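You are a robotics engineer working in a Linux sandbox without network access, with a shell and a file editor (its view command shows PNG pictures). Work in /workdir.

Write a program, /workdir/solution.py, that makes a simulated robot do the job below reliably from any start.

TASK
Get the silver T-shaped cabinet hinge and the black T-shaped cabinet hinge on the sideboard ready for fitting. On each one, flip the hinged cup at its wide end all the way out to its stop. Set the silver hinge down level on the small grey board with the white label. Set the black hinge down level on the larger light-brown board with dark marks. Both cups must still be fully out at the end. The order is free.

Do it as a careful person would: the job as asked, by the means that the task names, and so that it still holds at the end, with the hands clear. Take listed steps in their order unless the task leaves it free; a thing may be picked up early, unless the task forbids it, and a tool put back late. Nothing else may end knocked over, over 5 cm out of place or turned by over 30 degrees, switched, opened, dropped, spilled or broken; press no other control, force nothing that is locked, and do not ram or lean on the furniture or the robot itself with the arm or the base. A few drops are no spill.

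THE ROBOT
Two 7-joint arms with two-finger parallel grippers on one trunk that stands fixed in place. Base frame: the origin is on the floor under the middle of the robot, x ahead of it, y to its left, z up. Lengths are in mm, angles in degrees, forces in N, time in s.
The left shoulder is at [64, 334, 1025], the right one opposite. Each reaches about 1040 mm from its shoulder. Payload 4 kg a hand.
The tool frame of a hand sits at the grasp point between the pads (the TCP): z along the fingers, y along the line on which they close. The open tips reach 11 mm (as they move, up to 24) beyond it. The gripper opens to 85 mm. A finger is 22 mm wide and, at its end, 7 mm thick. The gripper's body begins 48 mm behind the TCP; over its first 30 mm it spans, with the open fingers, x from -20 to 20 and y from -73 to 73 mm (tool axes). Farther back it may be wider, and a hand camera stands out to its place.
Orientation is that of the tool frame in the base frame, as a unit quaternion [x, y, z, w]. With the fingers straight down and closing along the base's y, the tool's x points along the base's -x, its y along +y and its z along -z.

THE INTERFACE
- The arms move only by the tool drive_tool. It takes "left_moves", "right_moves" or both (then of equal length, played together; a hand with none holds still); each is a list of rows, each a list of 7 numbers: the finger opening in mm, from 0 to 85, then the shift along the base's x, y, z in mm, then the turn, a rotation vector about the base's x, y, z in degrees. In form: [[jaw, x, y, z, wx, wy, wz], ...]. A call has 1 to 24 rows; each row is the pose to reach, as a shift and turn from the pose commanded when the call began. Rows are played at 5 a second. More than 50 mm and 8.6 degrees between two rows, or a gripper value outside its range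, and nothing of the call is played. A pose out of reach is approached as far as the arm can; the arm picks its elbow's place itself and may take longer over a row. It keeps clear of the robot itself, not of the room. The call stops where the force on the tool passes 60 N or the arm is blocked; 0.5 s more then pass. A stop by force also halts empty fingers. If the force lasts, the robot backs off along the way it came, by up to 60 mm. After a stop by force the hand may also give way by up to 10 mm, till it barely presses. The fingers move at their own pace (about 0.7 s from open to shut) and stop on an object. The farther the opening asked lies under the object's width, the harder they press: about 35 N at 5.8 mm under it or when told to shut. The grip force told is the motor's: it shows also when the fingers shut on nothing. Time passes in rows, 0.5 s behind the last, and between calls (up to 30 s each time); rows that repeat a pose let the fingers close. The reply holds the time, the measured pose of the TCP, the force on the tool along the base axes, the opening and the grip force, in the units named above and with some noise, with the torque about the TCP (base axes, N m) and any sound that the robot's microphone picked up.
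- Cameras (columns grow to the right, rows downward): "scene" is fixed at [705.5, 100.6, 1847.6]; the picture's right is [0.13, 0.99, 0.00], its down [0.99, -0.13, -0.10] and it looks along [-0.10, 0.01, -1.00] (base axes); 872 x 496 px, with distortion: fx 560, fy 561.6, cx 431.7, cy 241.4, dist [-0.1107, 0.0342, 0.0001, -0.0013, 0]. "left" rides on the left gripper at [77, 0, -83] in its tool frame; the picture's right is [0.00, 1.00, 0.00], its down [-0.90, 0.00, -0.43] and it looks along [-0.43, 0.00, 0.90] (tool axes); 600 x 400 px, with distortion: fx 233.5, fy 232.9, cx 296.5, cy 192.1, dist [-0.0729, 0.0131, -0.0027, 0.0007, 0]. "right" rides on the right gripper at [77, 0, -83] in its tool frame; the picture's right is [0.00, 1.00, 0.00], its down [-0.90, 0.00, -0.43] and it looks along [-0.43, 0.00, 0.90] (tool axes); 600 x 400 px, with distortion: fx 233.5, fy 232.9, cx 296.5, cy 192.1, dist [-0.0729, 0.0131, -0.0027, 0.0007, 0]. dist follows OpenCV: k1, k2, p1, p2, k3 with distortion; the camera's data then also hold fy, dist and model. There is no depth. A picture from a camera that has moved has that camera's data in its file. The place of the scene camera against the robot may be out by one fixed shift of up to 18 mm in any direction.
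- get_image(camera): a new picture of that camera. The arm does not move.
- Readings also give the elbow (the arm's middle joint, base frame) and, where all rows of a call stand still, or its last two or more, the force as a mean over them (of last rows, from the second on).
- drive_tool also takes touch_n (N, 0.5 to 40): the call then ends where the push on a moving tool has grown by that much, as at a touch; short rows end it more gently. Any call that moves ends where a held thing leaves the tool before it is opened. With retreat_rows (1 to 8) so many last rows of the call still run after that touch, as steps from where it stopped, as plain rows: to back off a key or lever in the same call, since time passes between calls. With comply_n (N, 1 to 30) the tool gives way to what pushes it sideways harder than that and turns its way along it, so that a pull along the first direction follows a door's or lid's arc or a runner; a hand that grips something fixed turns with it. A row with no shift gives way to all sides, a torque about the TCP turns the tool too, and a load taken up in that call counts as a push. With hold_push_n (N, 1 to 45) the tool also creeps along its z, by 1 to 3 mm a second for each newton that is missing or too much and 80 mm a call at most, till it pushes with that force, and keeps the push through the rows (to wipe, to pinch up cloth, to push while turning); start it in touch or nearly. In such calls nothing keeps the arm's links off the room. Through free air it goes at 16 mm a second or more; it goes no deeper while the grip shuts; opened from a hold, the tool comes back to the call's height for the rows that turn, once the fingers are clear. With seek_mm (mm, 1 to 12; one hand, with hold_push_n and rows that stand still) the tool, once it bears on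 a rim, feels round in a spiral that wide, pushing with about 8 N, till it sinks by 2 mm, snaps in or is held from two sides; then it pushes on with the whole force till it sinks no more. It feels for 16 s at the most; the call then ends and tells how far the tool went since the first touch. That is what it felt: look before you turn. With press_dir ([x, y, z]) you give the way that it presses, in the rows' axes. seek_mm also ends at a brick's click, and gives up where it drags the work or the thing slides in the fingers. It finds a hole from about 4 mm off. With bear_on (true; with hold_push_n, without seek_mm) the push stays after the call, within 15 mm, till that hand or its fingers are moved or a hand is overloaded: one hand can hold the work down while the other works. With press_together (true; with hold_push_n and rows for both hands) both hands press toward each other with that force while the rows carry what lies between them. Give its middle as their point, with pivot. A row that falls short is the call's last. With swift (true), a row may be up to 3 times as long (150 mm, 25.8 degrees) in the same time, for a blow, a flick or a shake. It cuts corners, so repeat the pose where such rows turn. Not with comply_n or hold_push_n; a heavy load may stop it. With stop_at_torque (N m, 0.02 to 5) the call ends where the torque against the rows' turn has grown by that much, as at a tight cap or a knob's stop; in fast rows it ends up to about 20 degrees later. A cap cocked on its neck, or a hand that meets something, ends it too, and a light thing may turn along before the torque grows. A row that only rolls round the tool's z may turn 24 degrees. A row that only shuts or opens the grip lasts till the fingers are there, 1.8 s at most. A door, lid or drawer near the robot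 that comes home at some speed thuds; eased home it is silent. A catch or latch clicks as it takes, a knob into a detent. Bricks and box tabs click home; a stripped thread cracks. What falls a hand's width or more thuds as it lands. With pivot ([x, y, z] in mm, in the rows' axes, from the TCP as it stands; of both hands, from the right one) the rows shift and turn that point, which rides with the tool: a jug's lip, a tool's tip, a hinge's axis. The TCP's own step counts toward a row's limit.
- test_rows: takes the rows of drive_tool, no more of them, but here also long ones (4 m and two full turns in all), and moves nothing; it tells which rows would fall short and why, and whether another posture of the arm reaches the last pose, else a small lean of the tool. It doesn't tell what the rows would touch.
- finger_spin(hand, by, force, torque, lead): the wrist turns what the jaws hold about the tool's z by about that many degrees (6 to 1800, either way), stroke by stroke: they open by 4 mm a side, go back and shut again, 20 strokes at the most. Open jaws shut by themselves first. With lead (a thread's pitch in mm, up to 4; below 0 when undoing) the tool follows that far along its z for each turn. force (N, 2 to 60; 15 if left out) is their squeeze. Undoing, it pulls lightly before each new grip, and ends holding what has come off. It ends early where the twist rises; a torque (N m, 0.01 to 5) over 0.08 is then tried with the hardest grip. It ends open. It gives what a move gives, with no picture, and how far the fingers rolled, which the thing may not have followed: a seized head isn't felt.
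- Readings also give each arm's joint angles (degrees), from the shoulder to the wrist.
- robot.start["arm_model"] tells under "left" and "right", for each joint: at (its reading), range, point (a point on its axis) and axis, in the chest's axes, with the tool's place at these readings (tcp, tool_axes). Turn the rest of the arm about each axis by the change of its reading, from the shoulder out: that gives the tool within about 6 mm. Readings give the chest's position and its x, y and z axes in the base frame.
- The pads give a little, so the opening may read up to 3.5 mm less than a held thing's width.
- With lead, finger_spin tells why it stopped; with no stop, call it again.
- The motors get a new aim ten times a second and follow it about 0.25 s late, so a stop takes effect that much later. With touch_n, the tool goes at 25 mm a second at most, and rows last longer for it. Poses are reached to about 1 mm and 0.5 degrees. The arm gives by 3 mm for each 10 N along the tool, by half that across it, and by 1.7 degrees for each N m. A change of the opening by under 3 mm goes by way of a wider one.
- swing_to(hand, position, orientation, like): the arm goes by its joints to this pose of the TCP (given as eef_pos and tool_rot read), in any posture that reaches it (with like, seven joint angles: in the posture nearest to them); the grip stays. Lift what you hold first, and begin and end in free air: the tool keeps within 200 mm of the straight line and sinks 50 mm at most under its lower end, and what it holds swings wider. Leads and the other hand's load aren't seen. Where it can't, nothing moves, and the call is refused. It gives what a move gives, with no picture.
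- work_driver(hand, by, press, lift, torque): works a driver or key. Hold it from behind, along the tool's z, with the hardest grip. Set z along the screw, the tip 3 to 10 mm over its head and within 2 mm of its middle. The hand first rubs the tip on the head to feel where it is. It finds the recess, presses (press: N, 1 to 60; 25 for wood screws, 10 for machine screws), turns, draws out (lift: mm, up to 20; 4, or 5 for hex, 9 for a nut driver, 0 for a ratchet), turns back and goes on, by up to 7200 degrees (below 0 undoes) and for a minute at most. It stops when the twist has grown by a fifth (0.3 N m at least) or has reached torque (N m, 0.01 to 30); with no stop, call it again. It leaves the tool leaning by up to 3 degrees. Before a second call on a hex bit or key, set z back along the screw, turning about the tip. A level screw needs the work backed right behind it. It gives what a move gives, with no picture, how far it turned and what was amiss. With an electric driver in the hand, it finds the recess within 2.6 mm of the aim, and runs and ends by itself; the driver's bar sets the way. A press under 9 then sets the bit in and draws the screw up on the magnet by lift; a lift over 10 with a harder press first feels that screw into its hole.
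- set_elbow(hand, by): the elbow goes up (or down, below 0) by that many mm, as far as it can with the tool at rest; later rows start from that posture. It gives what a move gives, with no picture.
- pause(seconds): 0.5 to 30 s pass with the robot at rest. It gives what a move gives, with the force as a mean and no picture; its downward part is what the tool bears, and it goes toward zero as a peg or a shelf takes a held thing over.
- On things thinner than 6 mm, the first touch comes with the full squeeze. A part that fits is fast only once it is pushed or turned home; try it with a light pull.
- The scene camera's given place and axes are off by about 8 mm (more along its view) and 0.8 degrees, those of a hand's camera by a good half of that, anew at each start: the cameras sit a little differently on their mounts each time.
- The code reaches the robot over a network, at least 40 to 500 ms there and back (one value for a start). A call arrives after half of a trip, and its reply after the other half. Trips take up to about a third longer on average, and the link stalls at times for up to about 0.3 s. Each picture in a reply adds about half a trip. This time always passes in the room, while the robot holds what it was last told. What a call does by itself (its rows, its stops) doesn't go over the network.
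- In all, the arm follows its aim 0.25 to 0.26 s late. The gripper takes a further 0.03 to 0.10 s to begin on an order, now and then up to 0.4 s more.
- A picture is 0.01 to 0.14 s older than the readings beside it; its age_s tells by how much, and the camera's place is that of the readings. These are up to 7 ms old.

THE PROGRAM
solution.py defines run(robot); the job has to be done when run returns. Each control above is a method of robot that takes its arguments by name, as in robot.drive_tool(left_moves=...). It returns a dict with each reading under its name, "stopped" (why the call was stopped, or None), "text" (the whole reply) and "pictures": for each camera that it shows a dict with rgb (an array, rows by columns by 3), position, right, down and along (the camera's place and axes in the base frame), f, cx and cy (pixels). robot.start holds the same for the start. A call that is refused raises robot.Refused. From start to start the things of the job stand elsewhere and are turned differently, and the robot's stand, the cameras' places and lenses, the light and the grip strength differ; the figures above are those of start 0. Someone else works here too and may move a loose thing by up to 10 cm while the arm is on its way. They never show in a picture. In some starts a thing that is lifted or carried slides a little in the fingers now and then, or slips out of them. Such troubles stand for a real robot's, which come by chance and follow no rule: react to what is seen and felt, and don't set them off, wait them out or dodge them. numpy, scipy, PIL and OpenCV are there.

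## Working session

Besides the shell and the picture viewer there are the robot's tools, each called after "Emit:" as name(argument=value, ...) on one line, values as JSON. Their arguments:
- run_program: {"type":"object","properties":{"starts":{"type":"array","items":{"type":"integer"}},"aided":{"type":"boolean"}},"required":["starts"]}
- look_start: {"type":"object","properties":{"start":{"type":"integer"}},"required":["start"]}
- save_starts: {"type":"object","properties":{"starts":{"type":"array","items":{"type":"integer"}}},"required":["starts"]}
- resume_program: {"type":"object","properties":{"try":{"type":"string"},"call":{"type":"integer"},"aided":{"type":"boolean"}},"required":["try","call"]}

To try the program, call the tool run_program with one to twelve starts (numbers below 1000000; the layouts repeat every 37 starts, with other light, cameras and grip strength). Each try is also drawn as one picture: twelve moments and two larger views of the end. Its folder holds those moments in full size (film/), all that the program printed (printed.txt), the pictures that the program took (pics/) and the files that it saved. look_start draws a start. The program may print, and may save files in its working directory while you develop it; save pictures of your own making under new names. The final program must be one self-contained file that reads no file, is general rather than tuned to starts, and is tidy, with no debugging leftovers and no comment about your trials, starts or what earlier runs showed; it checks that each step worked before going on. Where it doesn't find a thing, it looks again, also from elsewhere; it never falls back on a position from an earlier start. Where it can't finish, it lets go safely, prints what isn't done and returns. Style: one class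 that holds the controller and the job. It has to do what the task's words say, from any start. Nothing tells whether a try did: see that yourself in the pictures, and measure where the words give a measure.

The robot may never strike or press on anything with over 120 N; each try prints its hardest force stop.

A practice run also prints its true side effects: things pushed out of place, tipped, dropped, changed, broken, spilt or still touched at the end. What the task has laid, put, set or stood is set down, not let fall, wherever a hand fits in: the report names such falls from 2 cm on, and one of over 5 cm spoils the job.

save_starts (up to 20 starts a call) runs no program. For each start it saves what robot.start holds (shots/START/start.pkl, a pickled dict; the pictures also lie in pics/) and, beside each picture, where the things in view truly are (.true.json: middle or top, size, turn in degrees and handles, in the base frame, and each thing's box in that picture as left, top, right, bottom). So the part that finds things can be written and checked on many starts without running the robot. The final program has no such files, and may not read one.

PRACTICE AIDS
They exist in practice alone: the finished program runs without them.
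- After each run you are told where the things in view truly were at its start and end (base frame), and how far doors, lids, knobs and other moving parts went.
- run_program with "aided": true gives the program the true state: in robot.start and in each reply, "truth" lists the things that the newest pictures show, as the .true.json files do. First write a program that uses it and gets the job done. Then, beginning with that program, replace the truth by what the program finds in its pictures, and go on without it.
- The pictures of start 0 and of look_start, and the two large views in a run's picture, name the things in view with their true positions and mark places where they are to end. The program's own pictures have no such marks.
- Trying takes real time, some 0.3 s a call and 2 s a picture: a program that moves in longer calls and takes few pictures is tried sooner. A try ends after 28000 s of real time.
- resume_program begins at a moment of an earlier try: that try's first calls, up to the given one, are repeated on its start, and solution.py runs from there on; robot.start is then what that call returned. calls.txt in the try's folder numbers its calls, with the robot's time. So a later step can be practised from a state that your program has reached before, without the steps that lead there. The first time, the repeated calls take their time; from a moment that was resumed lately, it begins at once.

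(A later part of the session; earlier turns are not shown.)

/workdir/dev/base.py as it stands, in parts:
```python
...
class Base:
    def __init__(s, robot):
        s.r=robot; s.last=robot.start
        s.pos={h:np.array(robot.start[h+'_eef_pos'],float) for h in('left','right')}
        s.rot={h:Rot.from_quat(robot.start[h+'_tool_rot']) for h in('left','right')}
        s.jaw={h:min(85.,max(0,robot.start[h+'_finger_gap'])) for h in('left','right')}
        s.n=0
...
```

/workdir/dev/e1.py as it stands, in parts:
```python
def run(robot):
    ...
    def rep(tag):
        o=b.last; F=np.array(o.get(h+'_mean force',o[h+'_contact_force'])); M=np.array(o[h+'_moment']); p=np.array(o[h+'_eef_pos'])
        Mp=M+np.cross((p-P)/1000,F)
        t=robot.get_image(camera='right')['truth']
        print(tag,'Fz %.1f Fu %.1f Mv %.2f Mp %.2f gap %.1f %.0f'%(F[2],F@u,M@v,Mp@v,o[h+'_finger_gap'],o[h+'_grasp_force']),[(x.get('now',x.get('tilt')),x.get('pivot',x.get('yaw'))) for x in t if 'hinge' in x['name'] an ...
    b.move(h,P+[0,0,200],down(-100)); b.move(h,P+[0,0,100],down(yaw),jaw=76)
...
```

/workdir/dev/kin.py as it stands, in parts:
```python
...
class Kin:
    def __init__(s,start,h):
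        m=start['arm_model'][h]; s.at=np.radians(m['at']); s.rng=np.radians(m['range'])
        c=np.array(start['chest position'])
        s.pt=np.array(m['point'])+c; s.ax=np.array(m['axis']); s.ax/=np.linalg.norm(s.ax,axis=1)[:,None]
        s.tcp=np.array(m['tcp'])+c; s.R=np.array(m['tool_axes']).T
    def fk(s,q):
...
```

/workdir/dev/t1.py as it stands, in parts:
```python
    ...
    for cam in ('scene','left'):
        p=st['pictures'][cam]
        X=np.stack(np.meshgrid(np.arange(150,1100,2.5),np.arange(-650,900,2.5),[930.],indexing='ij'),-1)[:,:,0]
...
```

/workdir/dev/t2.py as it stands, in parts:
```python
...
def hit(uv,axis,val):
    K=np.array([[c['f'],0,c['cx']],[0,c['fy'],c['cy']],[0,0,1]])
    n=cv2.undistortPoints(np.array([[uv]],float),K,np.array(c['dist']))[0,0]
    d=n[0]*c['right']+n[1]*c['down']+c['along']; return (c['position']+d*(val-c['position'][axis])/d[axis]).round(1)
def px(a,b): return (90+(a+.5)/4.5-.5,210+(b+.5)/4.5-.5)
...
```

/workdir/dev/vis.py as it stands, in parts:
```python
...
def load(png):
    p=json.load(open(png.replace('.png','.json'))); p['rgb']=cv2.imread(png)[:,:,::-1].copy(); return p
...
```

View /workdir/tmp/a.png

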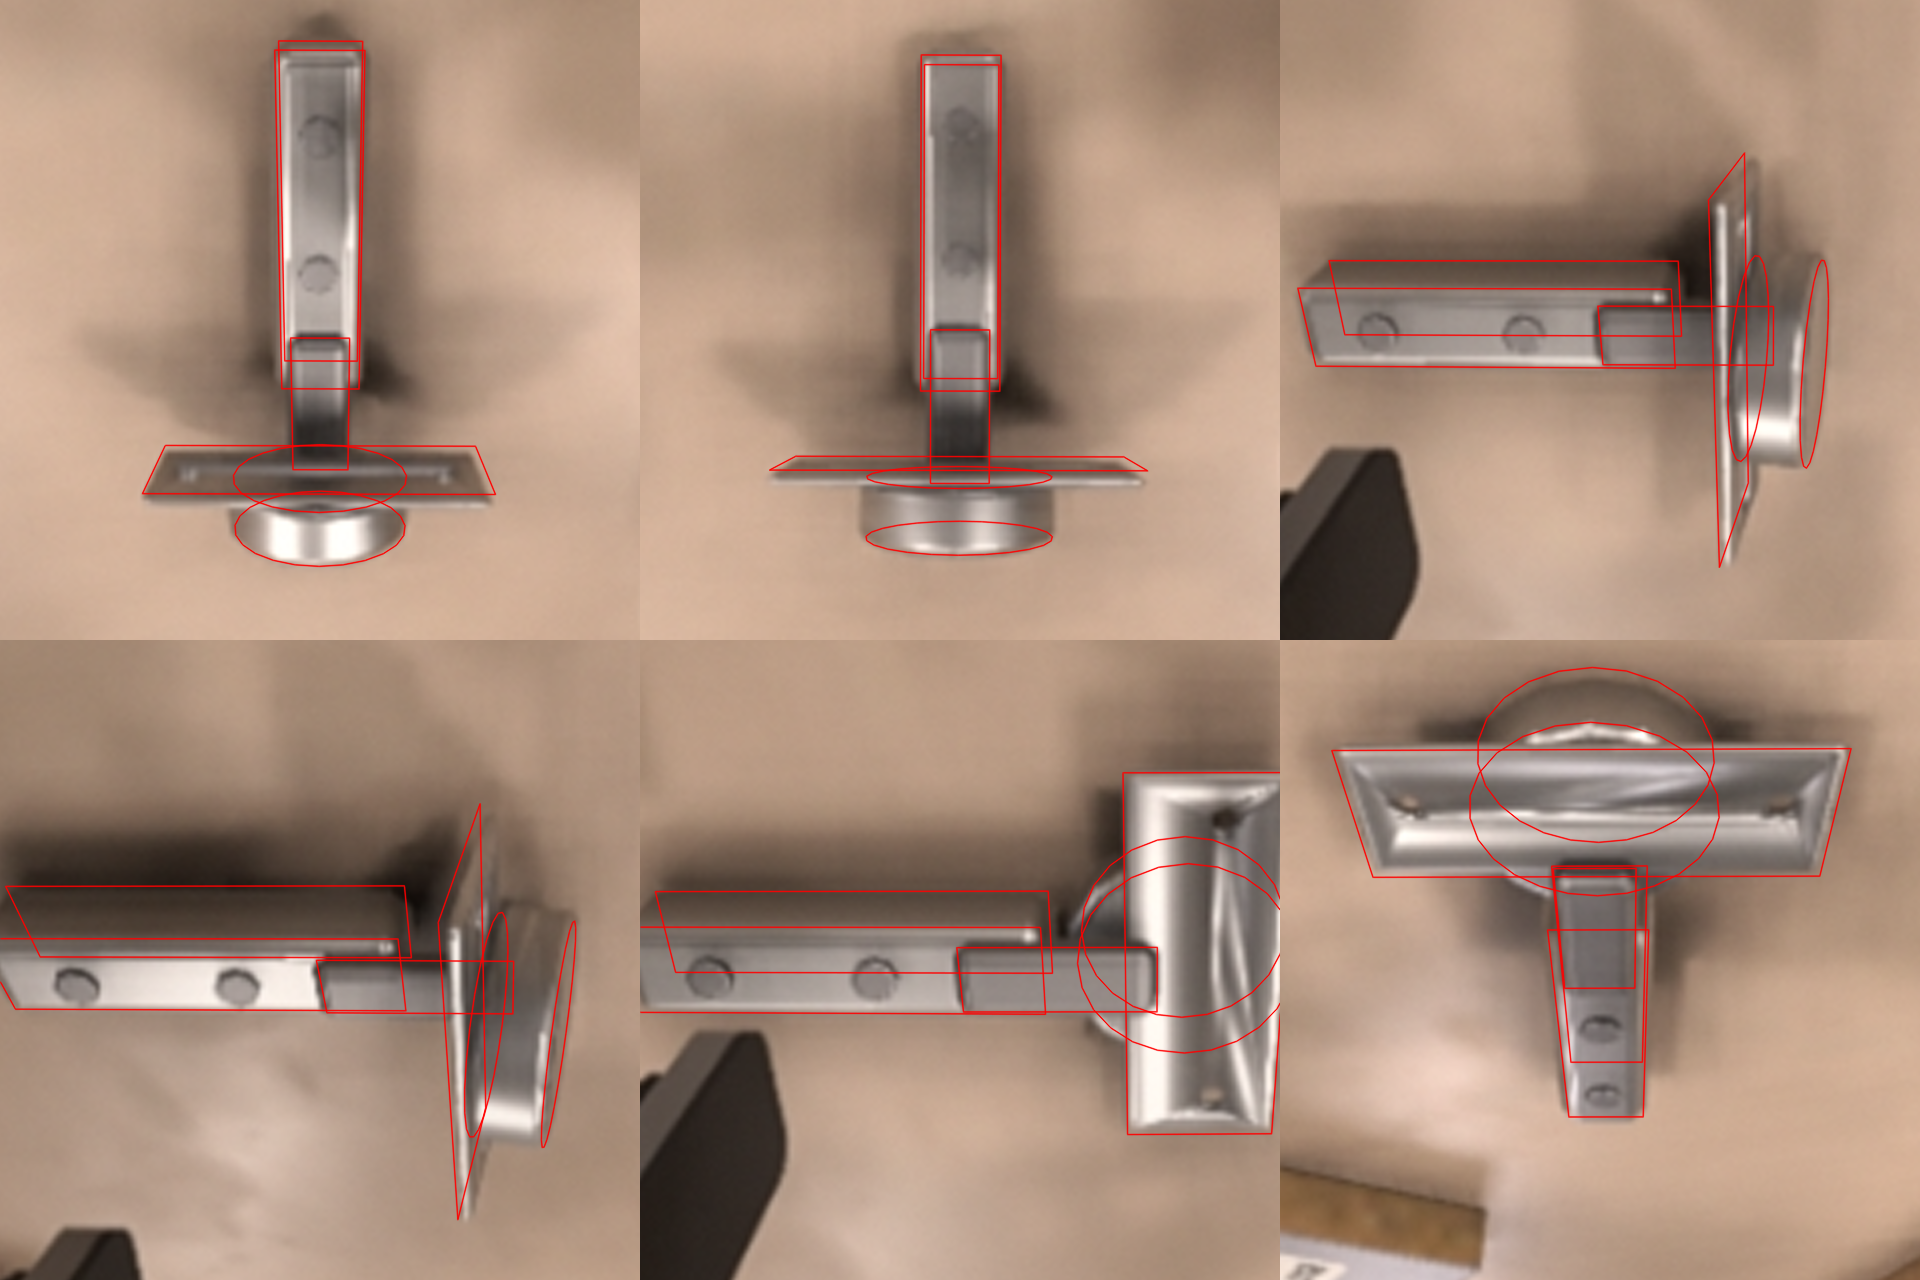

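```bash
cd /workdir; cat > main.py <<'EOF'
"""Flip the cups of two cabinet hinges out to their stops and set each hinge on its board.

The scene camera finds the things roughly. The hand cameras, calibrated on their own fingers,
measure them by fitting their outlines. A cup is flipped by gripping the ends of its flange and
turning it about its pivot in strokes, while the sideboard holds up the tail of the bar. The hinge
is then carried low by its bar and set down by touch. Each step is checked by a new look.

Lengths are in mm and angles in degrees. A pose is a 4 x 4 matrix. The state of a thing is
(x, y, z, yaw, pitch, roll, cup angle); its origin lies under its middle, and the x axis of a
hinge runs from the cup to the tail.
"""
from itertools import islice, product
from types import SimpleNamespace

import cv2
import numpy as np
from scipy.optimize import least_squares
from scipy.spatial.transform import Rotation

SIDES = {"left": 1, "right": -1}
BOARD_OF = {"silver hinge": "grey board", "black hinge": "brown board"}
BOARD_SIZE = {"grey board": (100, 80, 18), "brown board": (200, 140, 20)}
THINGS = (*BOARD_SIZE, *BOARD_OF)
USUAL_TOP = 920.0  # first guess at the height of a sideboard, measured before anything is touched
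CLUTTER_HEIGHT = 45.0  # assumed for whatever else lies on it

PIVOT = np.array([-31.0, 0.0, 14.0])
CUP_STOP = 100.0
FLANGE_WIDTH, BAR_WIDTH = 62.0, 17.0

WIDE, FLANGE_GAP = 85.0, 75.0  # finger openings
TIP_CLEARANCE = 3.0
FAR, NEAR, HOVER = 155.0, 90.0, 70.0  # heights of the two looks and of the approach
CAMERA_MOUNT = np.array([77.0, 0.0, -83.0])
# Edges of the open gripper that its camera sees against the background, in the tool frame: one
# half, in order along the outline.
GRIPPER_EDGES = np.array([
    [[11.0, 48.9, 1.5], [11.0, 48.9, 6.3]],
    [[11.0, 48.3, 7.4], [11.0, 42.5, 7.4]],
    [[4.0, 42.5, 10.7], [-6.0, 42.5, 10.7]],
    [[-10.3, 42.5, 0.0], [-10.3, 42.5, -24.0]],
    [[9.4, 15.0, -48.0], [9.4, 8.5, -48.0]],
    [[9.0, 6.8, -48.0], [5.9, 1.0, -48.0]],
])

MAP_CORNER, MAP_CELL, MAP_SHAPE = np.array([-100.0, -1000.0]), 2.0, (700, 1000)
JOINT_RESERVE = np.array([[6, 6], [6, 6], [6, 6], [18, 6], [6, 6], [5, 5], [7, 7]])


def frame(x=0.0, y=0.0, z=0.0, yaw=0.0, pitch=0.0, roll=0.0):
    """The pose with this place and these angles; arrays give a stack of poses."""
    values = np.stack(np.broadcast_arrays(x, y, z, yaw, pitch, roll), -1).astype(float)
    flat = values.reshape(-1, 6)
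    poses = np.tile(np.eye(4), (len(flat), 1, 1))
    poses[:, :3, :3] = Rotation.from_euler("ZYX", flat[:, 3:], degrees=True).as_matrix()
    poses[:, :3, 3] = flat[:, :3]
    return poses.reshape(*values.shape[:-1], 4, 4)


def moved(pose, points):
    return points @ np.swapaxes(pose[..., :3, :3], -1, -2) + pose[..., None, :3, 3]


def turn_between(first, second):
    """The rotation vector, in base axes, that turns one pose into another."""
    turn = second[..., :3, :3] @ np.swapaxes(first[..., :3, :3], -1, -2)
    return Rotation.from_matrix(turn).as_rotvec(degrees=True)


def turned(vector):
    return Rotation.from_rotvec(vector, degrees=True).as_matrix()


def wrapped(angle):
    return (angle + 180.0) % 360.0 - 180.0


def heading(vector):
    return np.degrees(np.arctan2(vector[..., 1], vector[..., 0]))


def box(xs, ys, zs):
    return np.array(list(product(xs, ys, zs)), float)


def about_pivot(angle):
    return frame(*PIVOT, pitch=angle) @ frame(*-PIVOT)


def solids_of(name, state):
    """The convex parts of a thing, each as its corners in the base frame."""
    if name in BOARD_SIZE:
        length, width, height = BOARD_SIZE[name]
        parts = [box((-length / 2, length / 2), (-width / 2, width / 2), (height,))]
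    else:
        around = np.radians(np.arange(0, 360, 22.5))
        cup = np.array([(-40 + 17 * np.cos(a), 17 * np.sin(a), z)
                        for a in around for z in (1, 11.3)])
        flange = box((-54.8, -31.2), (-31, 31), (11.5, 13.2))
        swing = about_pivot(state[6])
        parts = [box((-19, 45), (-8, 8), (4, 13.3)), box((-36, -7), (-5.5, 5.5), (12, 16)),
                 moved(swing, cup), moved(swing, flange)]
    pose = frame(*state[:6])
    return [moved(pose, part) for part in parts]


def tip_reach(gap):
    """How far the finger tips stand beyond the TCP at this opening."""
    link = 57.15
    return 24.4 - link + np.sqrt(link ** 2 - (gap / 2 - 5) ** 2)


def hand_boxes(gap):
    """Extents in the tool frame: pads, their backs and links, then body, wrist and camera."""
    half, tip = gap / 2, tip_reach(gap)
    boxes = []
    for side in (-1, 1):
        boxes += [((-11, 11), (side * half, side * (half + 7)), (tip - 38, tip)),
                  ((-9, 9), (side * (half + 7), side * (half + 13)), (tip - 38, tip - 12)),
                  ((-20, 20), (side * half * 0.4, side * max(half + 31, 52)), (-70, tip - 40))]
    return boxes + [((-22, 22), (-40, 40), (-80, -48)), ((-46, 46), (-46, 46), (-300, -80)),
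                    ((40, 105), (-28, 28), (-130, -65))]


def hand_skin(gap):
    """Points all over the outside of a hand, in the tool frame."""
    points = []
    for extents in hand_boxes(gap):
        step = 6 if np.ptp(extents[1]) < 10 else 14
        ticks = [np.linspace(a, b, int(abs(b - a) / step) + 2) for a, b in extents]
        grid = box(*ticks)
        points.append(grid[(np.isclose(grid, grid[0]) | np.isclose(grid, grid[-1])).any(1)])
    return np.vstack(points)


def rays(view, points):
    """Points of the base frame as directions of an ideal pinhole camera."""
    local = (points - view.eye) @ view.axes.T
    return local[..., :2] / np.maximum(local[..., 2:], 1.0)


def pixels(view, points):
    x, y = np.moveaxis(np.clip(rays(view, points), -2, 2), -1, 0)
    k1, k2, p1, p2, k3 = view.dist
    r = x * x + y * y
    radial = 1 + r * (k1 + r * (k2 + r * k3))
    bent = np.stack([x * radial + 2 * p1 * x * y + p2 * (r + 2 * x * x),
                     y * radial + 2 * p2 * x * y + p1 * (r + 2 * y * y)], -1)
    return bent * view.focal + view.centre


def sample(image, places):
    """Image values at a two-dimensional array of (column, row) places."""
    return cv2.remap(image, places.astype(np.float32), None, cv2.INTER_LINEAR,
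                     borderMode=cv2.BORDER_REPLICATE)


def hull_order(flat):
    return cv2.convexHull((flat * 1000).astype(np.float32), returnPoints=False).ravel()


def covered(view, points, solids):
    """Which points lie, for this camera, within the outline of one of the solids."""
    flat = rays(view, points)
    result = np.zeros(flat.shape[:-1], bool)
    for solid in solids:
        corners = rays(view, solid)
        corners = corners[hull_order(corners)]
        inward = (np.roll(corners, -1, 0) - corners) @ np.array([[0, 1], [-1, 0]])
        result |= (flat @ inward.T > (corners * inward).sum(1)).all(-1)
    return result


def in_sight(view, points, covers=()):
    places = pixels(view, points)
    inside = ((places > 3) & (places < np.array(view.tint.shape[1::-1]) - 4)).all(-1)
    return inside & ~covered(view, points, [*view.gripper, *covers])


def outline(view, solids, step):
    """Points along the joint outline of some solids, and their directions along it.

    Both are given as weights on the stacked corners, so that they follow a change of state.
    """
    corners = np.vstack(solids)
    unit, first, places, directions = np.eye(len(corners)), 0, [], []
    for solid in solids:
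        order = first + hull_order(rays(view, solid))
        order = np.append(order, order[0])
        flat = rays(view, corners[order]) * np.linalg.norm(solid[0] - view.eye)
        way = np.append(0, np.cumsum(np.linalg.norm(np.diff(flat, axis=0), axis=1)))
        index = np.interp(np.arange(step / 2, way[-1], step), way, np.arange(len(way)))
        side, share = index.astype(int), (index % 1)[:, None]
        start, end = unit[order[side]], unit[order[side + 1]]
        weights = start * (1 - share) + end * share
        free = ~covered(view, weights @ corners, [s for s in solids if s is not solid])
        places.append(weights[free])
        directions.append((end - start)[free])
        first += len(solid)
    return np.vstack(places), np.vstack(directions)


def outward(along):
    """Unit normals of an outline that runs clockwise in a picture."""
    return along[:, ::-1] * (1, -1) / np.maximum(np.linalg.norm(along, axis=1), 1e-9)[:, None]


def likeness(name, tint):
    """From 0 to 1, how well the tint (lightness and warmth against the table) suits a thing."""
    light, warmth = tint[..., 0], tint[..., 1]
    if name == "brown board":
        return np.clip((warmth - 0.06) / 0.2, 0, 1)
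    if name == "black hinge":
        return np.clip((-light - 0.45 - warmth) / 0.7, 0, 1)
    return np.clip((-warmth - 0.02) / 0.17, 0, 1) * np.clip((light + 1.2) / 0.4, 0, 1)


def best_steps(strength, offsets):
    """Place and strength of the best edge on each search line; nearer edges are preferred."""
    best = (strength * np.exp(-0.5 * (offsets / offsets[-1]) ** 2)).argmax(1)
    return offsets[best], strength[np.arange(len(best)), best]


class HingeJob:
    def __init__(self, robot):
        self.robot = robot
        self.reading = robot.start
        self.chains = {hand: self.read_chain(hand) for hand in SIDES}
        self.jaws = dict.fromkeys(SIDES, WIDE)
        self.parked = set()
        self.mounts = {}  # corrections of the hand cameras' mounts
        self.top = USUAL_TOP
        self.things = {}
        self.bare = self.clutter = self.beyond = None  # maps of the sideboard
        self.scene_shift = np.zeros(3)
        self.at_stop = set()  # hinges whose cup was pressed to its stop and not disturbed since
        self.failures = []  # hands and poses that did not work
        self.used_spots = []

    # Kinematics

    def read_chain(self, hand):
        model = self.robot.start["arm_model"][hand]
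        chest = np.eye(4)
        chest[:3, :3] = np.transpose(self.robot.start["chest axes"])
        chest[:3, 3] = self.robot.start["chest position"]
        tool = frame(*model["tcp"])
        tool[:3, :3] = Rotation.from_matrix(np.transpose(model["tool_axes"])).as_matrix()
        axes = np.array(model["axis"]) @ chest[:3, :3].T
        points = moved(chest, np.array(model["point"]))
        return SimpleNamespace(
            at=np.array(model["at"]), range=np.array(model["range"]), tool=chest @ tool,
            axes=axes / np.linalg.norm(axes, axis=1)[:, None], points=points, shoulder=points[1],
            length=np.linalg.norm(np.diff(points[[1, 3, 5]], axis=0), axis=1).sum(),
            wrist=np.linalg.norm(points[5] - (chest @ tool)[:3, 3]))

    def forward(self, hand, joints):
        """Tool poses, joint axes and joint points for a stack of postures."""
        chain = self.chains[hand]
        carried = np.tile(np.eye(4), (len(joints), 1, 1))
        axes, points = [], []
        for axis, point, change in zip(chain.axes, chain.points, (joints - chain.at).T):
            axes.append(carried[:, :3, :3] @ axis)
            points.append(carried[:, :3, :3] @ point + carried[:, :3, 3])
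            carried[:, :3, :3] = carried[:, :3, :3] @ turned(np.outer(change, axis))
            carried[:, :3, 3] = points[-1] - carried[:, :3, :3] @ point
        return carried @ chain.tool, np.stack(axes, 1), np.stack(points, 1)

    def solve(self, hand, joints, poses, rounds):
        """Postures that reach the poses with the least motion, their errors and their elbows."""
        lever = 300.0
        for _ in range(rounds):
            tools, axes, points = self.forward(hand, joints)
            error = np.c_[poses[:, :3, 3] - tools[:, :3, 3],
                          lever * np.radians(turn_between(tools, poses))]
            rates = np.concatenate([np.cross(axes, tools[:, None, :3, 3] - points), lever * axes], 2)
            gram = np.swapaxes(rates, 1, 2) @ rates + 15.0 ** 2 * np.eye(6)
            change = np.degrees(rates @ np.linalg.solve(gram, error[..., None]))[..., 0]
            joints = joints + change / np.maximum(1, np.abs(change).max(1, keepdims=True) / 25)
        return joints, np.linalg.norm(error, axis=1), points[:, 3]

    def postures(self, hand, poses, swivel):
        """Elbow-up postures for the poses, with the elbow leaning outward by about swivel."""
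        chain, side = self.chains[hand], SIDES[hand]
        wrists = poses[:, :3, 3] - chain.wrist * poses[:, :3, 2]
        joints = np.tile([0.0, 25.0, 0.0, 75.0, 0.0, 75.0, 0.0], (len(poses), 1))
        joints[:, 0] = (heading(wrists - chain.shoulder) + side * swivel) * chain.axes[0, 2]
        joints[:, 2] = 1.3 * swivel * side * chain.axes[0, 2] * -np.sign(chain.axes[2, 2])
        tools, axes, _ = self.forward(hand, joints)
        joints[:, 6] = (turn_between(tools, poses) * axes[:, 6]).sum(1)
        return wrapped(self.solve(hand, joints, poses, 12)[0])

    def strain(self, hand, joints, paths):
        """How near the arm comes to its limits along each path; infinite where it fails."""
        limits = self.chains[hand].range + JOINT_RESERVE * (1, -1)
        room = np.full(joints.shape, np.inf)
        sound = np.ones(len(joints), bool)
        for poses in np.swapaxes(paths, 0, 1):
            joints, error, elbows = self.solve(hand, joints, poses, 4)
            room = np.minimum(room, np.minimum(joints - limits[:, 0], limits[:, 1] - joints))
            sound &= (error < 3) & (elbows[:, 2] > self.top + 170) & (np.abs(joints[:, 5]) > 10)
        return np.where(sound & (room > 0).all(1), np.maximum(20 - room, 0).sum(1), np.inf)

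    def stretch(self, hand, poses):
        """The share of the arm's length that the poses take."""
        chain = self.chains[hand]
        wrists = poses[..., :3, 3] - chain.wrist * poses[..., :3, 2]
        return np.linalg.norm(wrists - chain.shoulder, axis=-1) / chain.length

    # Motion

    def tool(self, hand):
        pose = frame(*self.reading[hand + "_eef_pos"])
        pose[:3, :3] = Rotation.from_quat(self.reading[hand + "_tool_rot"]).as_matrix()
        return pose

    def gap(self, hand):
        return self.reading[hand + "_finger_gap"]

    def rows(self, hand, poses):
        here = self.tool(hand)
        return [[float(v) for v in (self.jaws[hand], *(pose - here)[:3, 3],
                                    *turn_between(here, pose))] for pose in poses]

    def drive(self, hand, *poses, pace=40.0, twist=7.0, **options):
        """Move through the poses. True if the hand got to the last one with no stop."""
        steps, last = [], self.tool(hand)
        for pose in poses:
            shift, turn = (pose - last)[:3, 3], turn_between(last, pose)
            count = int(max(np.linalg.norm(shift) / pace, np.linalg.norm(turn) / twist)) + 1
            for share in np.arange(1, count + 1) / count:
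                steps.append(frame(*(last[:3, 3] + share * shift)))
                steps[-1][:3, :3] = turned(share * turn) @ last[:3, :3]
            last = pose
        for first in range(0, len(steps), 22):
            chunk = steps[first:first + 22]
            rows = {hand + "_moves": self.rows(hand, chunk)}
            self.reading = self.robot.drive_tool(**rows, **options)
            if self.reading["stopped"] or not self.is_at(hand, chunk[-1]):
                return False
        return True

    def is_at(self, hand, pose):
        here = self.tool(hand)
        return (np.linalg.norm((pose - here)[:3, 3]) < 5
                and np.linalg.norm(turn_between(here, pose)) < 3)

    def set_jaw(self, hand, opening):
        self.jaws[hand] = opening
        rows = [[float(opening)] + [0.0] * 6] * 3
        self.reading = self.robot.drive_tool(**{hand + "_moves": rows})

    def grips(self, hand, width):
        return abs(self.gap(hand) - width) < 4 and self.reading[hand + "_grasp_force"] > 5

    def rise(self, hand):
        """Bring an empty hand up to where it can swing freely: up first, then inward."""
        for inward in (0.0, 0.8, 2.0):
            here = self.tool(hand)
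            missing = self.top + FAR - here[2, 3]
            if missing < 10:
                return
            back = (self.chains[hand].shoulder - here[:3, 3])[:2]
            back *= inward * missing / np.linalg.norm(back)
            self.drive(hand, frame(*back, missing) @ here)
        if self.tool(hand)[2, 3] < self.top + FAR - 30:
            raise RuntimeError(f"the {hand} hand cannot rise")

    def swing(self, hand, pose, joints):
        self.rise(hand)
        if self.gap(hand) < WIDE - 2:
            self.set_jaw(hand, WIDE)
        try:
            self.reading = self.robot.swing_to(
                hand=hand, position=pose[:3, 3].tolist(), like=joints.tolist(),
                orientation=Rotation.from_matrix(pose[:3, :3]).as_quat().tolist())
        except self.robot.Refused:
            return False
        return self.is_at(hand, pose)

    def park(self, hand):
        """Put a hand out to its own side, clear of the other arm and of the scene camera's view."""
        if hand in self.parked:
            return
        x, y, _ = self.chains[hand].shoulder
        for bearing in SIDES[hand] * np.array([80.0, 60.0, 40.0]):
            pose = frame(x, y, self.top + 280, bearing) @ frame(330, roll=180)
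            if self.swing(hand, pose, self.postures(hand, pose[None], 0)[0]):
                self.parked.add(hand)
                return
        raise RuntimeError(f"the {hand} hand cannot be moved aside")

    def take_up(self, plan):
        """Bring the plan's hand to the first pose of its path, the other hand out of the way."""
        for hand in SIDES:
            if hand != plan.hand:
                self.park(hand)
        self.parked.discard(plan.hand)
        if self.swing(plan.hand, plan.path[0], plan.joints):
            rows = {plan.hand + "_moves": self.rows(plan.hand, plan.path[1:])}
            if "fall short" not in self.robot.test_rows(**rows)["text"]:
                return True
        self.failures.append((plan.hand, plan.key))
        return False

    # Vision

    def picture(self, camera):
        """A new picture with its camera's data; its colours are lightness, warmth and green."""
        if camera in SIDES:
            self.reading = self.robot.pause(seconds=0.5)
        return self.read_view(camera, self.robot.get_image(camera=camera)["pictures"][camera])

    def read_view(self, camera, shot):
        rgb = cv2.GaussianBlur(shot["rgb"].astype(np.float32), (0, 0), 0.6)
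        mix = np.array([[1 / 3, 1 / 3, 1 / 3], [1, 0, -1], [-0.5, 1, -0.5]], np.float32)
        view = SimpleNamespace(
            eye=np.array(shot["position"]) + self.scene_shift, gripper=[], dist=shot["dist"],
            axes=np.array([shot["right"], shot["down"], shot["along"]]),
            focal=np.array([shot["f"], shot["fy"]]), centre=np.array([shot["cx"], shot["cy"]]),
            tint=np.log(rgb + 6) @ mix.T)
        if camera in SIDES:
            tool = self.tool(camera)
            view.eye, view.axes = CAMERA_MOUNT, view.axes @ tool[:3, :3]
            if camera not in self.mounts and self.gap(camera) > WIDE - 2:
                self.calibrate(camera, view)
            view = self.remounted(view, self.mounts.get(camera, np.zeros(6)))
            view.eye, view.axes = moved(tool, view.eye)[0], view.axes @ tool[:3, :3].T
            view.gripper = [moved(tool, box(*np.sort(extents) + (-1.5, 1.5)))
                            for extents in hand_boxes(self.gap(camera))[:-2]]
        view.tint = view.tint - self.table_tint(view)
        return view

    @staticmethod
    def remounted(view, change):
        return SimpleNamespace(**{**vars(view), "eye": view.eye + change[:3],
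                                  "axes": view.axes @ turned(change[3:]).T})

    def calibrate(self, hand, view):
        """Find how a hand camera really sits, from the dark outline of its open gripper."""
        edges = np.vstack([GRIPPER_EDGES, GRIPPER_EDGES[:, ::-1] * (1, -1, 1)])
        share = np.linspace(0, 1, 6)[:, None, None]
        points = (edges[:, 0] * (1 - share) + edges[:, 1] * share).reshape(-1, 3)
        along = np.tile(edges[:, 0] - edges[:, 1], (len(share), 1))
        normals = outward(pixels(view, points + along / 100) - pixels(view, points))
        light = np.exp(view.tint[..., 0])
        light = np.minimum(light / np.percentile(light, 60), 1)
        shifts = box(*[np.arange(-12, 12.1, 1.2)] * 3)
        places = pixels(view, points - shifts[:, None])
        contrast = sample(light, places + 2.5 * normals) - sample(light, places - 2.5 * normals)
        change = np.append(shifts[contrast.mean(1).argmax()], np.zeros(3))
        spread = np.array([6, 6, 6, 0.4, 0.4, 0.4])
        for reach in (4, 2):
            offsets = np.arange(-reach, reach + 0.01, 0.1)
            places = pixels(self.remounted(view, change), points)
            lines = places[:, None] + offsets[:, None] * normals[:, None]
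            rise = (sample(light, lines + 0.8 * normals[:, None])
                    - sample(light, lines - 0.8 * normals[:, None]))
            offset, strength = best_steps(rise, offsets)
            found, weight = places + offset[:, None] * normals, strength > 0.12

            def misfit(change):
                miss = ((pixels(self.remounted(view, change), points) - found) * normals).sum(1)
                return np.append(miss * weight, 0.7 * change / spread)

            change = least_squares(misfit, change, loss="soft_l1", f_scale=0.4).x
        if np.mean(weight & (np.abs(misfit(change)[:-6]) < 0.8)) > 0.7:
            self.mounts[hand] = change

    def map_points(self, stride=1):
        cells = np.moveaxis(np.indices(MAP_SHAPE), 0, -1)[::stride, ::stride]
        return np.dstack([MAP_CORNER + MAP_CELL * cells, np.full(cells.shape[:2], self.top)])

    def table_tint(self, view):
        """The sideboard's colour in this picture: the commonest one among light places."""
        points = self.map_points(4)
        wanted = in_sight(view, points)
        if self.bare is not None and (wanted & self.bare[::4, ::4]).sum() > 50:
            wanted &= self.bare[::4, ::4]
        tints = sample(view.tint, pixels(view, points))[wanted]
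        weight = np.exp(2 * tints[:, 0])
        counts, bins = np.histogram(tints[:, 1], np.arange(-1, 1.5, 0.01), weights=weight)
        commonest = bins[np.convolve(counts, np.hanning(9), "same").argmax()]
        return np.median(tints[np.abs(tints[:, 1] - commonest) < 0.06], axis=0)

    def covers(self, name):
        """The solids that may hide a thing: hinges may lie over boards."""
        hinges = [h for h in BOARD_OF if h in self.things and name in BOARD_SIZE]
        return [solid for hinge in hinges for solid in solids_of(hinge, self.things[hinge])]

    def search(self, name, view, guess, radius, yaws, cups):
        """The state within a radius of the guess whose outline suits the picture best."""
        size = max(BOARD_SIZE.get(name, (100,)))
        cell = max(size / 60, np.linalg.norm(view.eye - guess[:3]) / view.focal[0])
        level = guess[2] + (BOARD_SIZE[name][2] if name in BOARD_SIZE else 12)
        half = int(0.7 * size / cell)
        span = half + int(radius / cell)
        grid = np.moveaxis(np.indices((2 * span + 1,) * 2), 0, -1) - span
        points = np.dstack([guess[:2] + cell * grid, np.full(grid.shape[:2], level)])
        tint = sample(view.tint, pixels(view, points))
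        seen = in_sight(view, points, self.covers(name)).astype(np.uint8)
        seen = cv2.erode(seen, np.ones((5, 5), np.uint8))
        steps = np.gradient(cv2.GaussianBlur(likeness(name, tint), (0, 0), 1.3))
        slope = np.gradient(tint[..., 0])
        slope = (slope[0] + 1j * slope[1]) ** 2
        slope = slope / (np.abs(slope) + 0.06 ** 2)
        grain = [cv2.GaussianBlur(np.float32(part), (0, 0), 1.0) for part in (slope.real, slope.imag)]
        evidence = np.float32(np.dstack([-3.5 * steps[0], -3.5 * steps[1], *grain]) * seen[..., None])
        best = (-np.inf, guess)
        for yaw, cup in product(yaws, cups):
            state = np.array([*guess[:3], yaw, *guess[4:6], cup])
            solids = solids_of(name, state)
            weights, directions = outline(view, solids, 1.5 * cell)
            ends = np.stack([weights, weights + directions / 100]) @ np.vstack(solids) - view.eye
            flat = view.eye[:2] + ends[..., :2] * (level - view.eye[2]) / ends[..., 2:]
            normals = -outward(flat[1] - flat[0])
            doubled = 0.6 * (normals @ (1, 1j)) ** 2
            cells = np.clip(np.rint((flat[0] - guess[:2]) / cell).astype(int) + half, 0, 2 * half)
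            stencil = np.zeros((2 * half + 1, 2 * half + 1, 4), np.float32)
            np.add.at(stencil, tuple(cells.T), np.c_[normals, doubled.real, doubled.imag])
            scores = cv2.matchTemplate(evidence, stencil, cv2.TM_CCORR) / len(cells)
            peak = np.unravel_index(scores.argmax(), scores.shape)
            state[:2] += cell * (np.array(peak) + half - span)
            best = max(best, (scores[peak], state), key=lambda entry: entry[0])
        return best

    def fit(self, name, view, state, spread):
        """Pull a thing's outline onto the picture's edges.

        spread tells how far each entry of the state may be out. Returns the state, the share of
        the visible outline that lies on edges, and the share of the outline that is visible.
        """
        prior, free = state.copy(), np.flatnonzero(spread)
        like = likeness(name, view.tint)
        for reach in (5, 3, 2):
            solids = solids_of(name, state)
            corners = np.vstack(solids)
            weights, directions = outline(view, solids, 3.0)
            visible = in_sight(view, weights @ corners, self.covers(name))
            if visible.sum() < 20:
                return state, 0.0, visible.mean()
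            weights, directions = weights[visible], directions[visible]
            places = pixels(view, weights @ corners)
            normals = outward(pixels(view, (weights + directions / 100) @ corners) - places)
            offsets = np.arange(-reach, reach + 0.01, 0.25)
            lines = places[:, None] + offsets[:, None] * normals[:, None]
            inner, outer = lines - normals[:, None], lines + normals[:, None]
            shade = np.abs(sample(view.tint, inner) - sample(view.tint, outer))[..., 0]
            change = sample(like, inner) - sample(like, outer)
            offset, strength = best_steps(change + 0.8 * np.tanh(shade / 0.5), offsets)
            found, trust = places + offset[:, None] * normals, np.clip(strength / 0.5, 0, 1)

            def misfit(values):
                state = prior.copy()
                state[free] = values
                miss = pixels(view, weights @ np.vstack(solids_of(name, state))) - found
                return np.append((miss * normals).sum(1) * trust, (state - prior)[free] / spread[free])

            result = least_squares(misfit, state[free], loss="cauchy", f_scale=0.3 * reach, xtol=1e-5)
            state = prior.copy()
            state[free] = result.x
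        on_edge = (np.abs(result.fun[:len(trust)]) < 1.3 * trust) & (strength > 0.2)
        return state, on_edge.mean(), visible.mean()

    def map_sideboard(self, view):
        """Mark the bare top, the other things on it, and all that lies beyond its edges."""
        points = self.map_points()
        tint = cv2.GaussianBlur(sample(view.tint, pixels(view, points)), (0, 0), 1.5)
        light, warmth, green = np.moveaxis(tint, -1, 0)
        wood = (light > -0.75) & (warmth > -0.11) & (warmth < 0.2) & (np.abs(green) < 0.05)
        wood = cv2.morphologyEx(np.uint8(wood & in_sight(view, points)), cv2.MORPH_OPEN, self.disc(14))
        _, labels, stats, _ = cv2.connectedComponentsWithStats(wood)
        if len(stats) < 2:
            raise RuntimeError("the sideboard is not in view")
        wood = labels == 1 + stats[1:, cv2.CC_STAT_AREA].argmax()
        top = cv2.fillConvexPoly(np.zeros(MAP_SHAPE, np.uint8),
                                 cv2.convexHull(cv2.findNonZero(np.uint8(wood))), 1) > 0
        self.bare, self.beyond, self.clutter = wood, ~top, top & ~wood

    @staticmethod
    def disc(radius):
        size = 2 * int(round(radius / MAP_CELL)) + 1
        return cv2.getStructuringElement(cv2.MORPH_ELLIPSE, (size, size))
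EOF
cat > dev/t3.py <<'EOF'
import sys,pickle,json,time; sys.path.insert(0,'.')
from main import *
np.set_printoptions(precision=2,suppress=True,linewidth=200)
class R: pass
ms=[]
for i in range(20):
    r=R(); r.start=pickle.load(open(f'shots/{i}/start.pkl','rb')); j=HingeJob(r)
    for h in SIDES: j.read_view(h,r.start['pictures'][h])
    print(i,j.mounts); ms+=list(j.mounts.values())
print(np.mean(ms,0),np.std(ms,0),len(ms), np.load('tmp/m0.npy')[:6])
EOF
python3 dev/t3.py
```

```text
0 {'left': array([-5.76,  2.9 ,  1.28, -0.07,  0.18, -0.3 ]), 'right': array([-1.16,  0.32, -1.27, -0.43,  0.19, -0.39])}
1 {'left': array([ 0.54, -2.83, -0.36, -0.43,  0.1 ,  0.06]), 'right': array([ 1.51, -3.67,  0.33, -0.27,  0.32, -0.12])}
2 {'left': array([-2.  , -0.87, -0.58, -0.3 ,  0.  ,  0.09]), 'right': array([-0.38, -1.4 ,  2.61,  0.04, -0.22,  0.11])}
3 {'right': array([-2.04, -0.53,  8.01, -0.19, -0.13,  0.12])}
4 {'left': array([ 6.19, -0.13, -6.41, -0.11,  0.05, -0.36]), 'right': array([-1.83, -0.57,  0.2 , -0.27,  0.04,  0.08])}
5 {'left': array([ 5.48,  0.37, -0.21, -0.34, -0.54,  0.05]), 'right': array([ 0.68,  0.31, -3.86, -0.17, -0.32, -0.62])}
6 {'left': array([ 5.18, -1.28, -9.62, -0.42,  0.32, -0.14]), 'right': array([-2.4 ,  1.8 ,  6.77,  0.27, -0.88,  0.17])}
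7 {'left': array([-4.72,  0.18,  3.77, -0.2 , -0.18, -0.29]), 'right': array([-0.1 , -2.37,  1.87,  0.17, -0.29,  0.2 ])}
8 {'left': array([ 0.3 , -1.18, -2.38, -0.3 , -0.05, -0.39]), 'right': array([ 0.37, -2.15,  3.68, -0.06, -0.13,  0.15])}
9 {'left': array([-5.27,  2.71, -1.76, -0.01,  0.54, -0.09]), 'right': array([-4.55, -5.02, -0.92,  0.  , -0.34,  0.14])}
10 {'left': array([ 1.54, -0.25,  0.48, -0.46, -0.02, -0.24]), 'right': array([-0.23, -5.39, -2.18, -0.16,  0.04, -0.1 ])}
11 {'right': array([-7.51,  1.25,  9.09,  0.2 , -0.48,  0.32])}
12 {'left': array([-4.96,  1.96,  9.17, -0.58,  0.08,  0.13]), 'right': array([ 2.75, -0.94, -2.17, -0.13, -0.66,  0.19])}
13 {'left': array([ 1.76, -1.51,  4.33, -0.12, -0.07, -0.01]), 'right': array([ 0.  , -5.73, -0.7 , -0.05, -0.39, -0.41])}
14 {'left': array([-3.61,  2.91,  9.59, -0.29,  0.04, -0.13]), 'right': array([ 7.58, -3.41, -0.76, -0.39, -0.51,  0.03])}
15 {'left': array([-2.2 , -1.77,  0.01,  0.09,  0.24,  0.17]), 'right': array([ 0.39, -0.07,  0.79,  0.13, -0.88, -0.03])}
16 {'left': array([-1.14, -2.1 ,  8.96, -0.13, -0.6 ,  0.24]), 'right': array([ 2.93, -4.43, -1.71, -0.3 ,  0.12, -0.31])}
17 {'left': array([-4.73, -1.33,  4.83, -0.27,  0.06,  0.06]), 'right': array([ 4.34,  1.78,  0.96,  0.16, -0.14,  0.61])}
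18 {'right': array([ 4.78, -4.51, -2.46, -0.6 , -0.07, -0.02])}
19 {'left': array([-2.71, -0.56, -0.15,  0.09,  0.09,  0.18]), 'right': array([ 3.38, -0.77,  3.21, -0.02,  0.11, -0.6 ])}
[-0.21 -1.03  1.15 -0.16 -0.12 -0.04] [3.61 2.25 4.27 0.22 0.32 0.26] 37 [-5.79  2.46  1.28 -0.17  0.12 -0.24]
```

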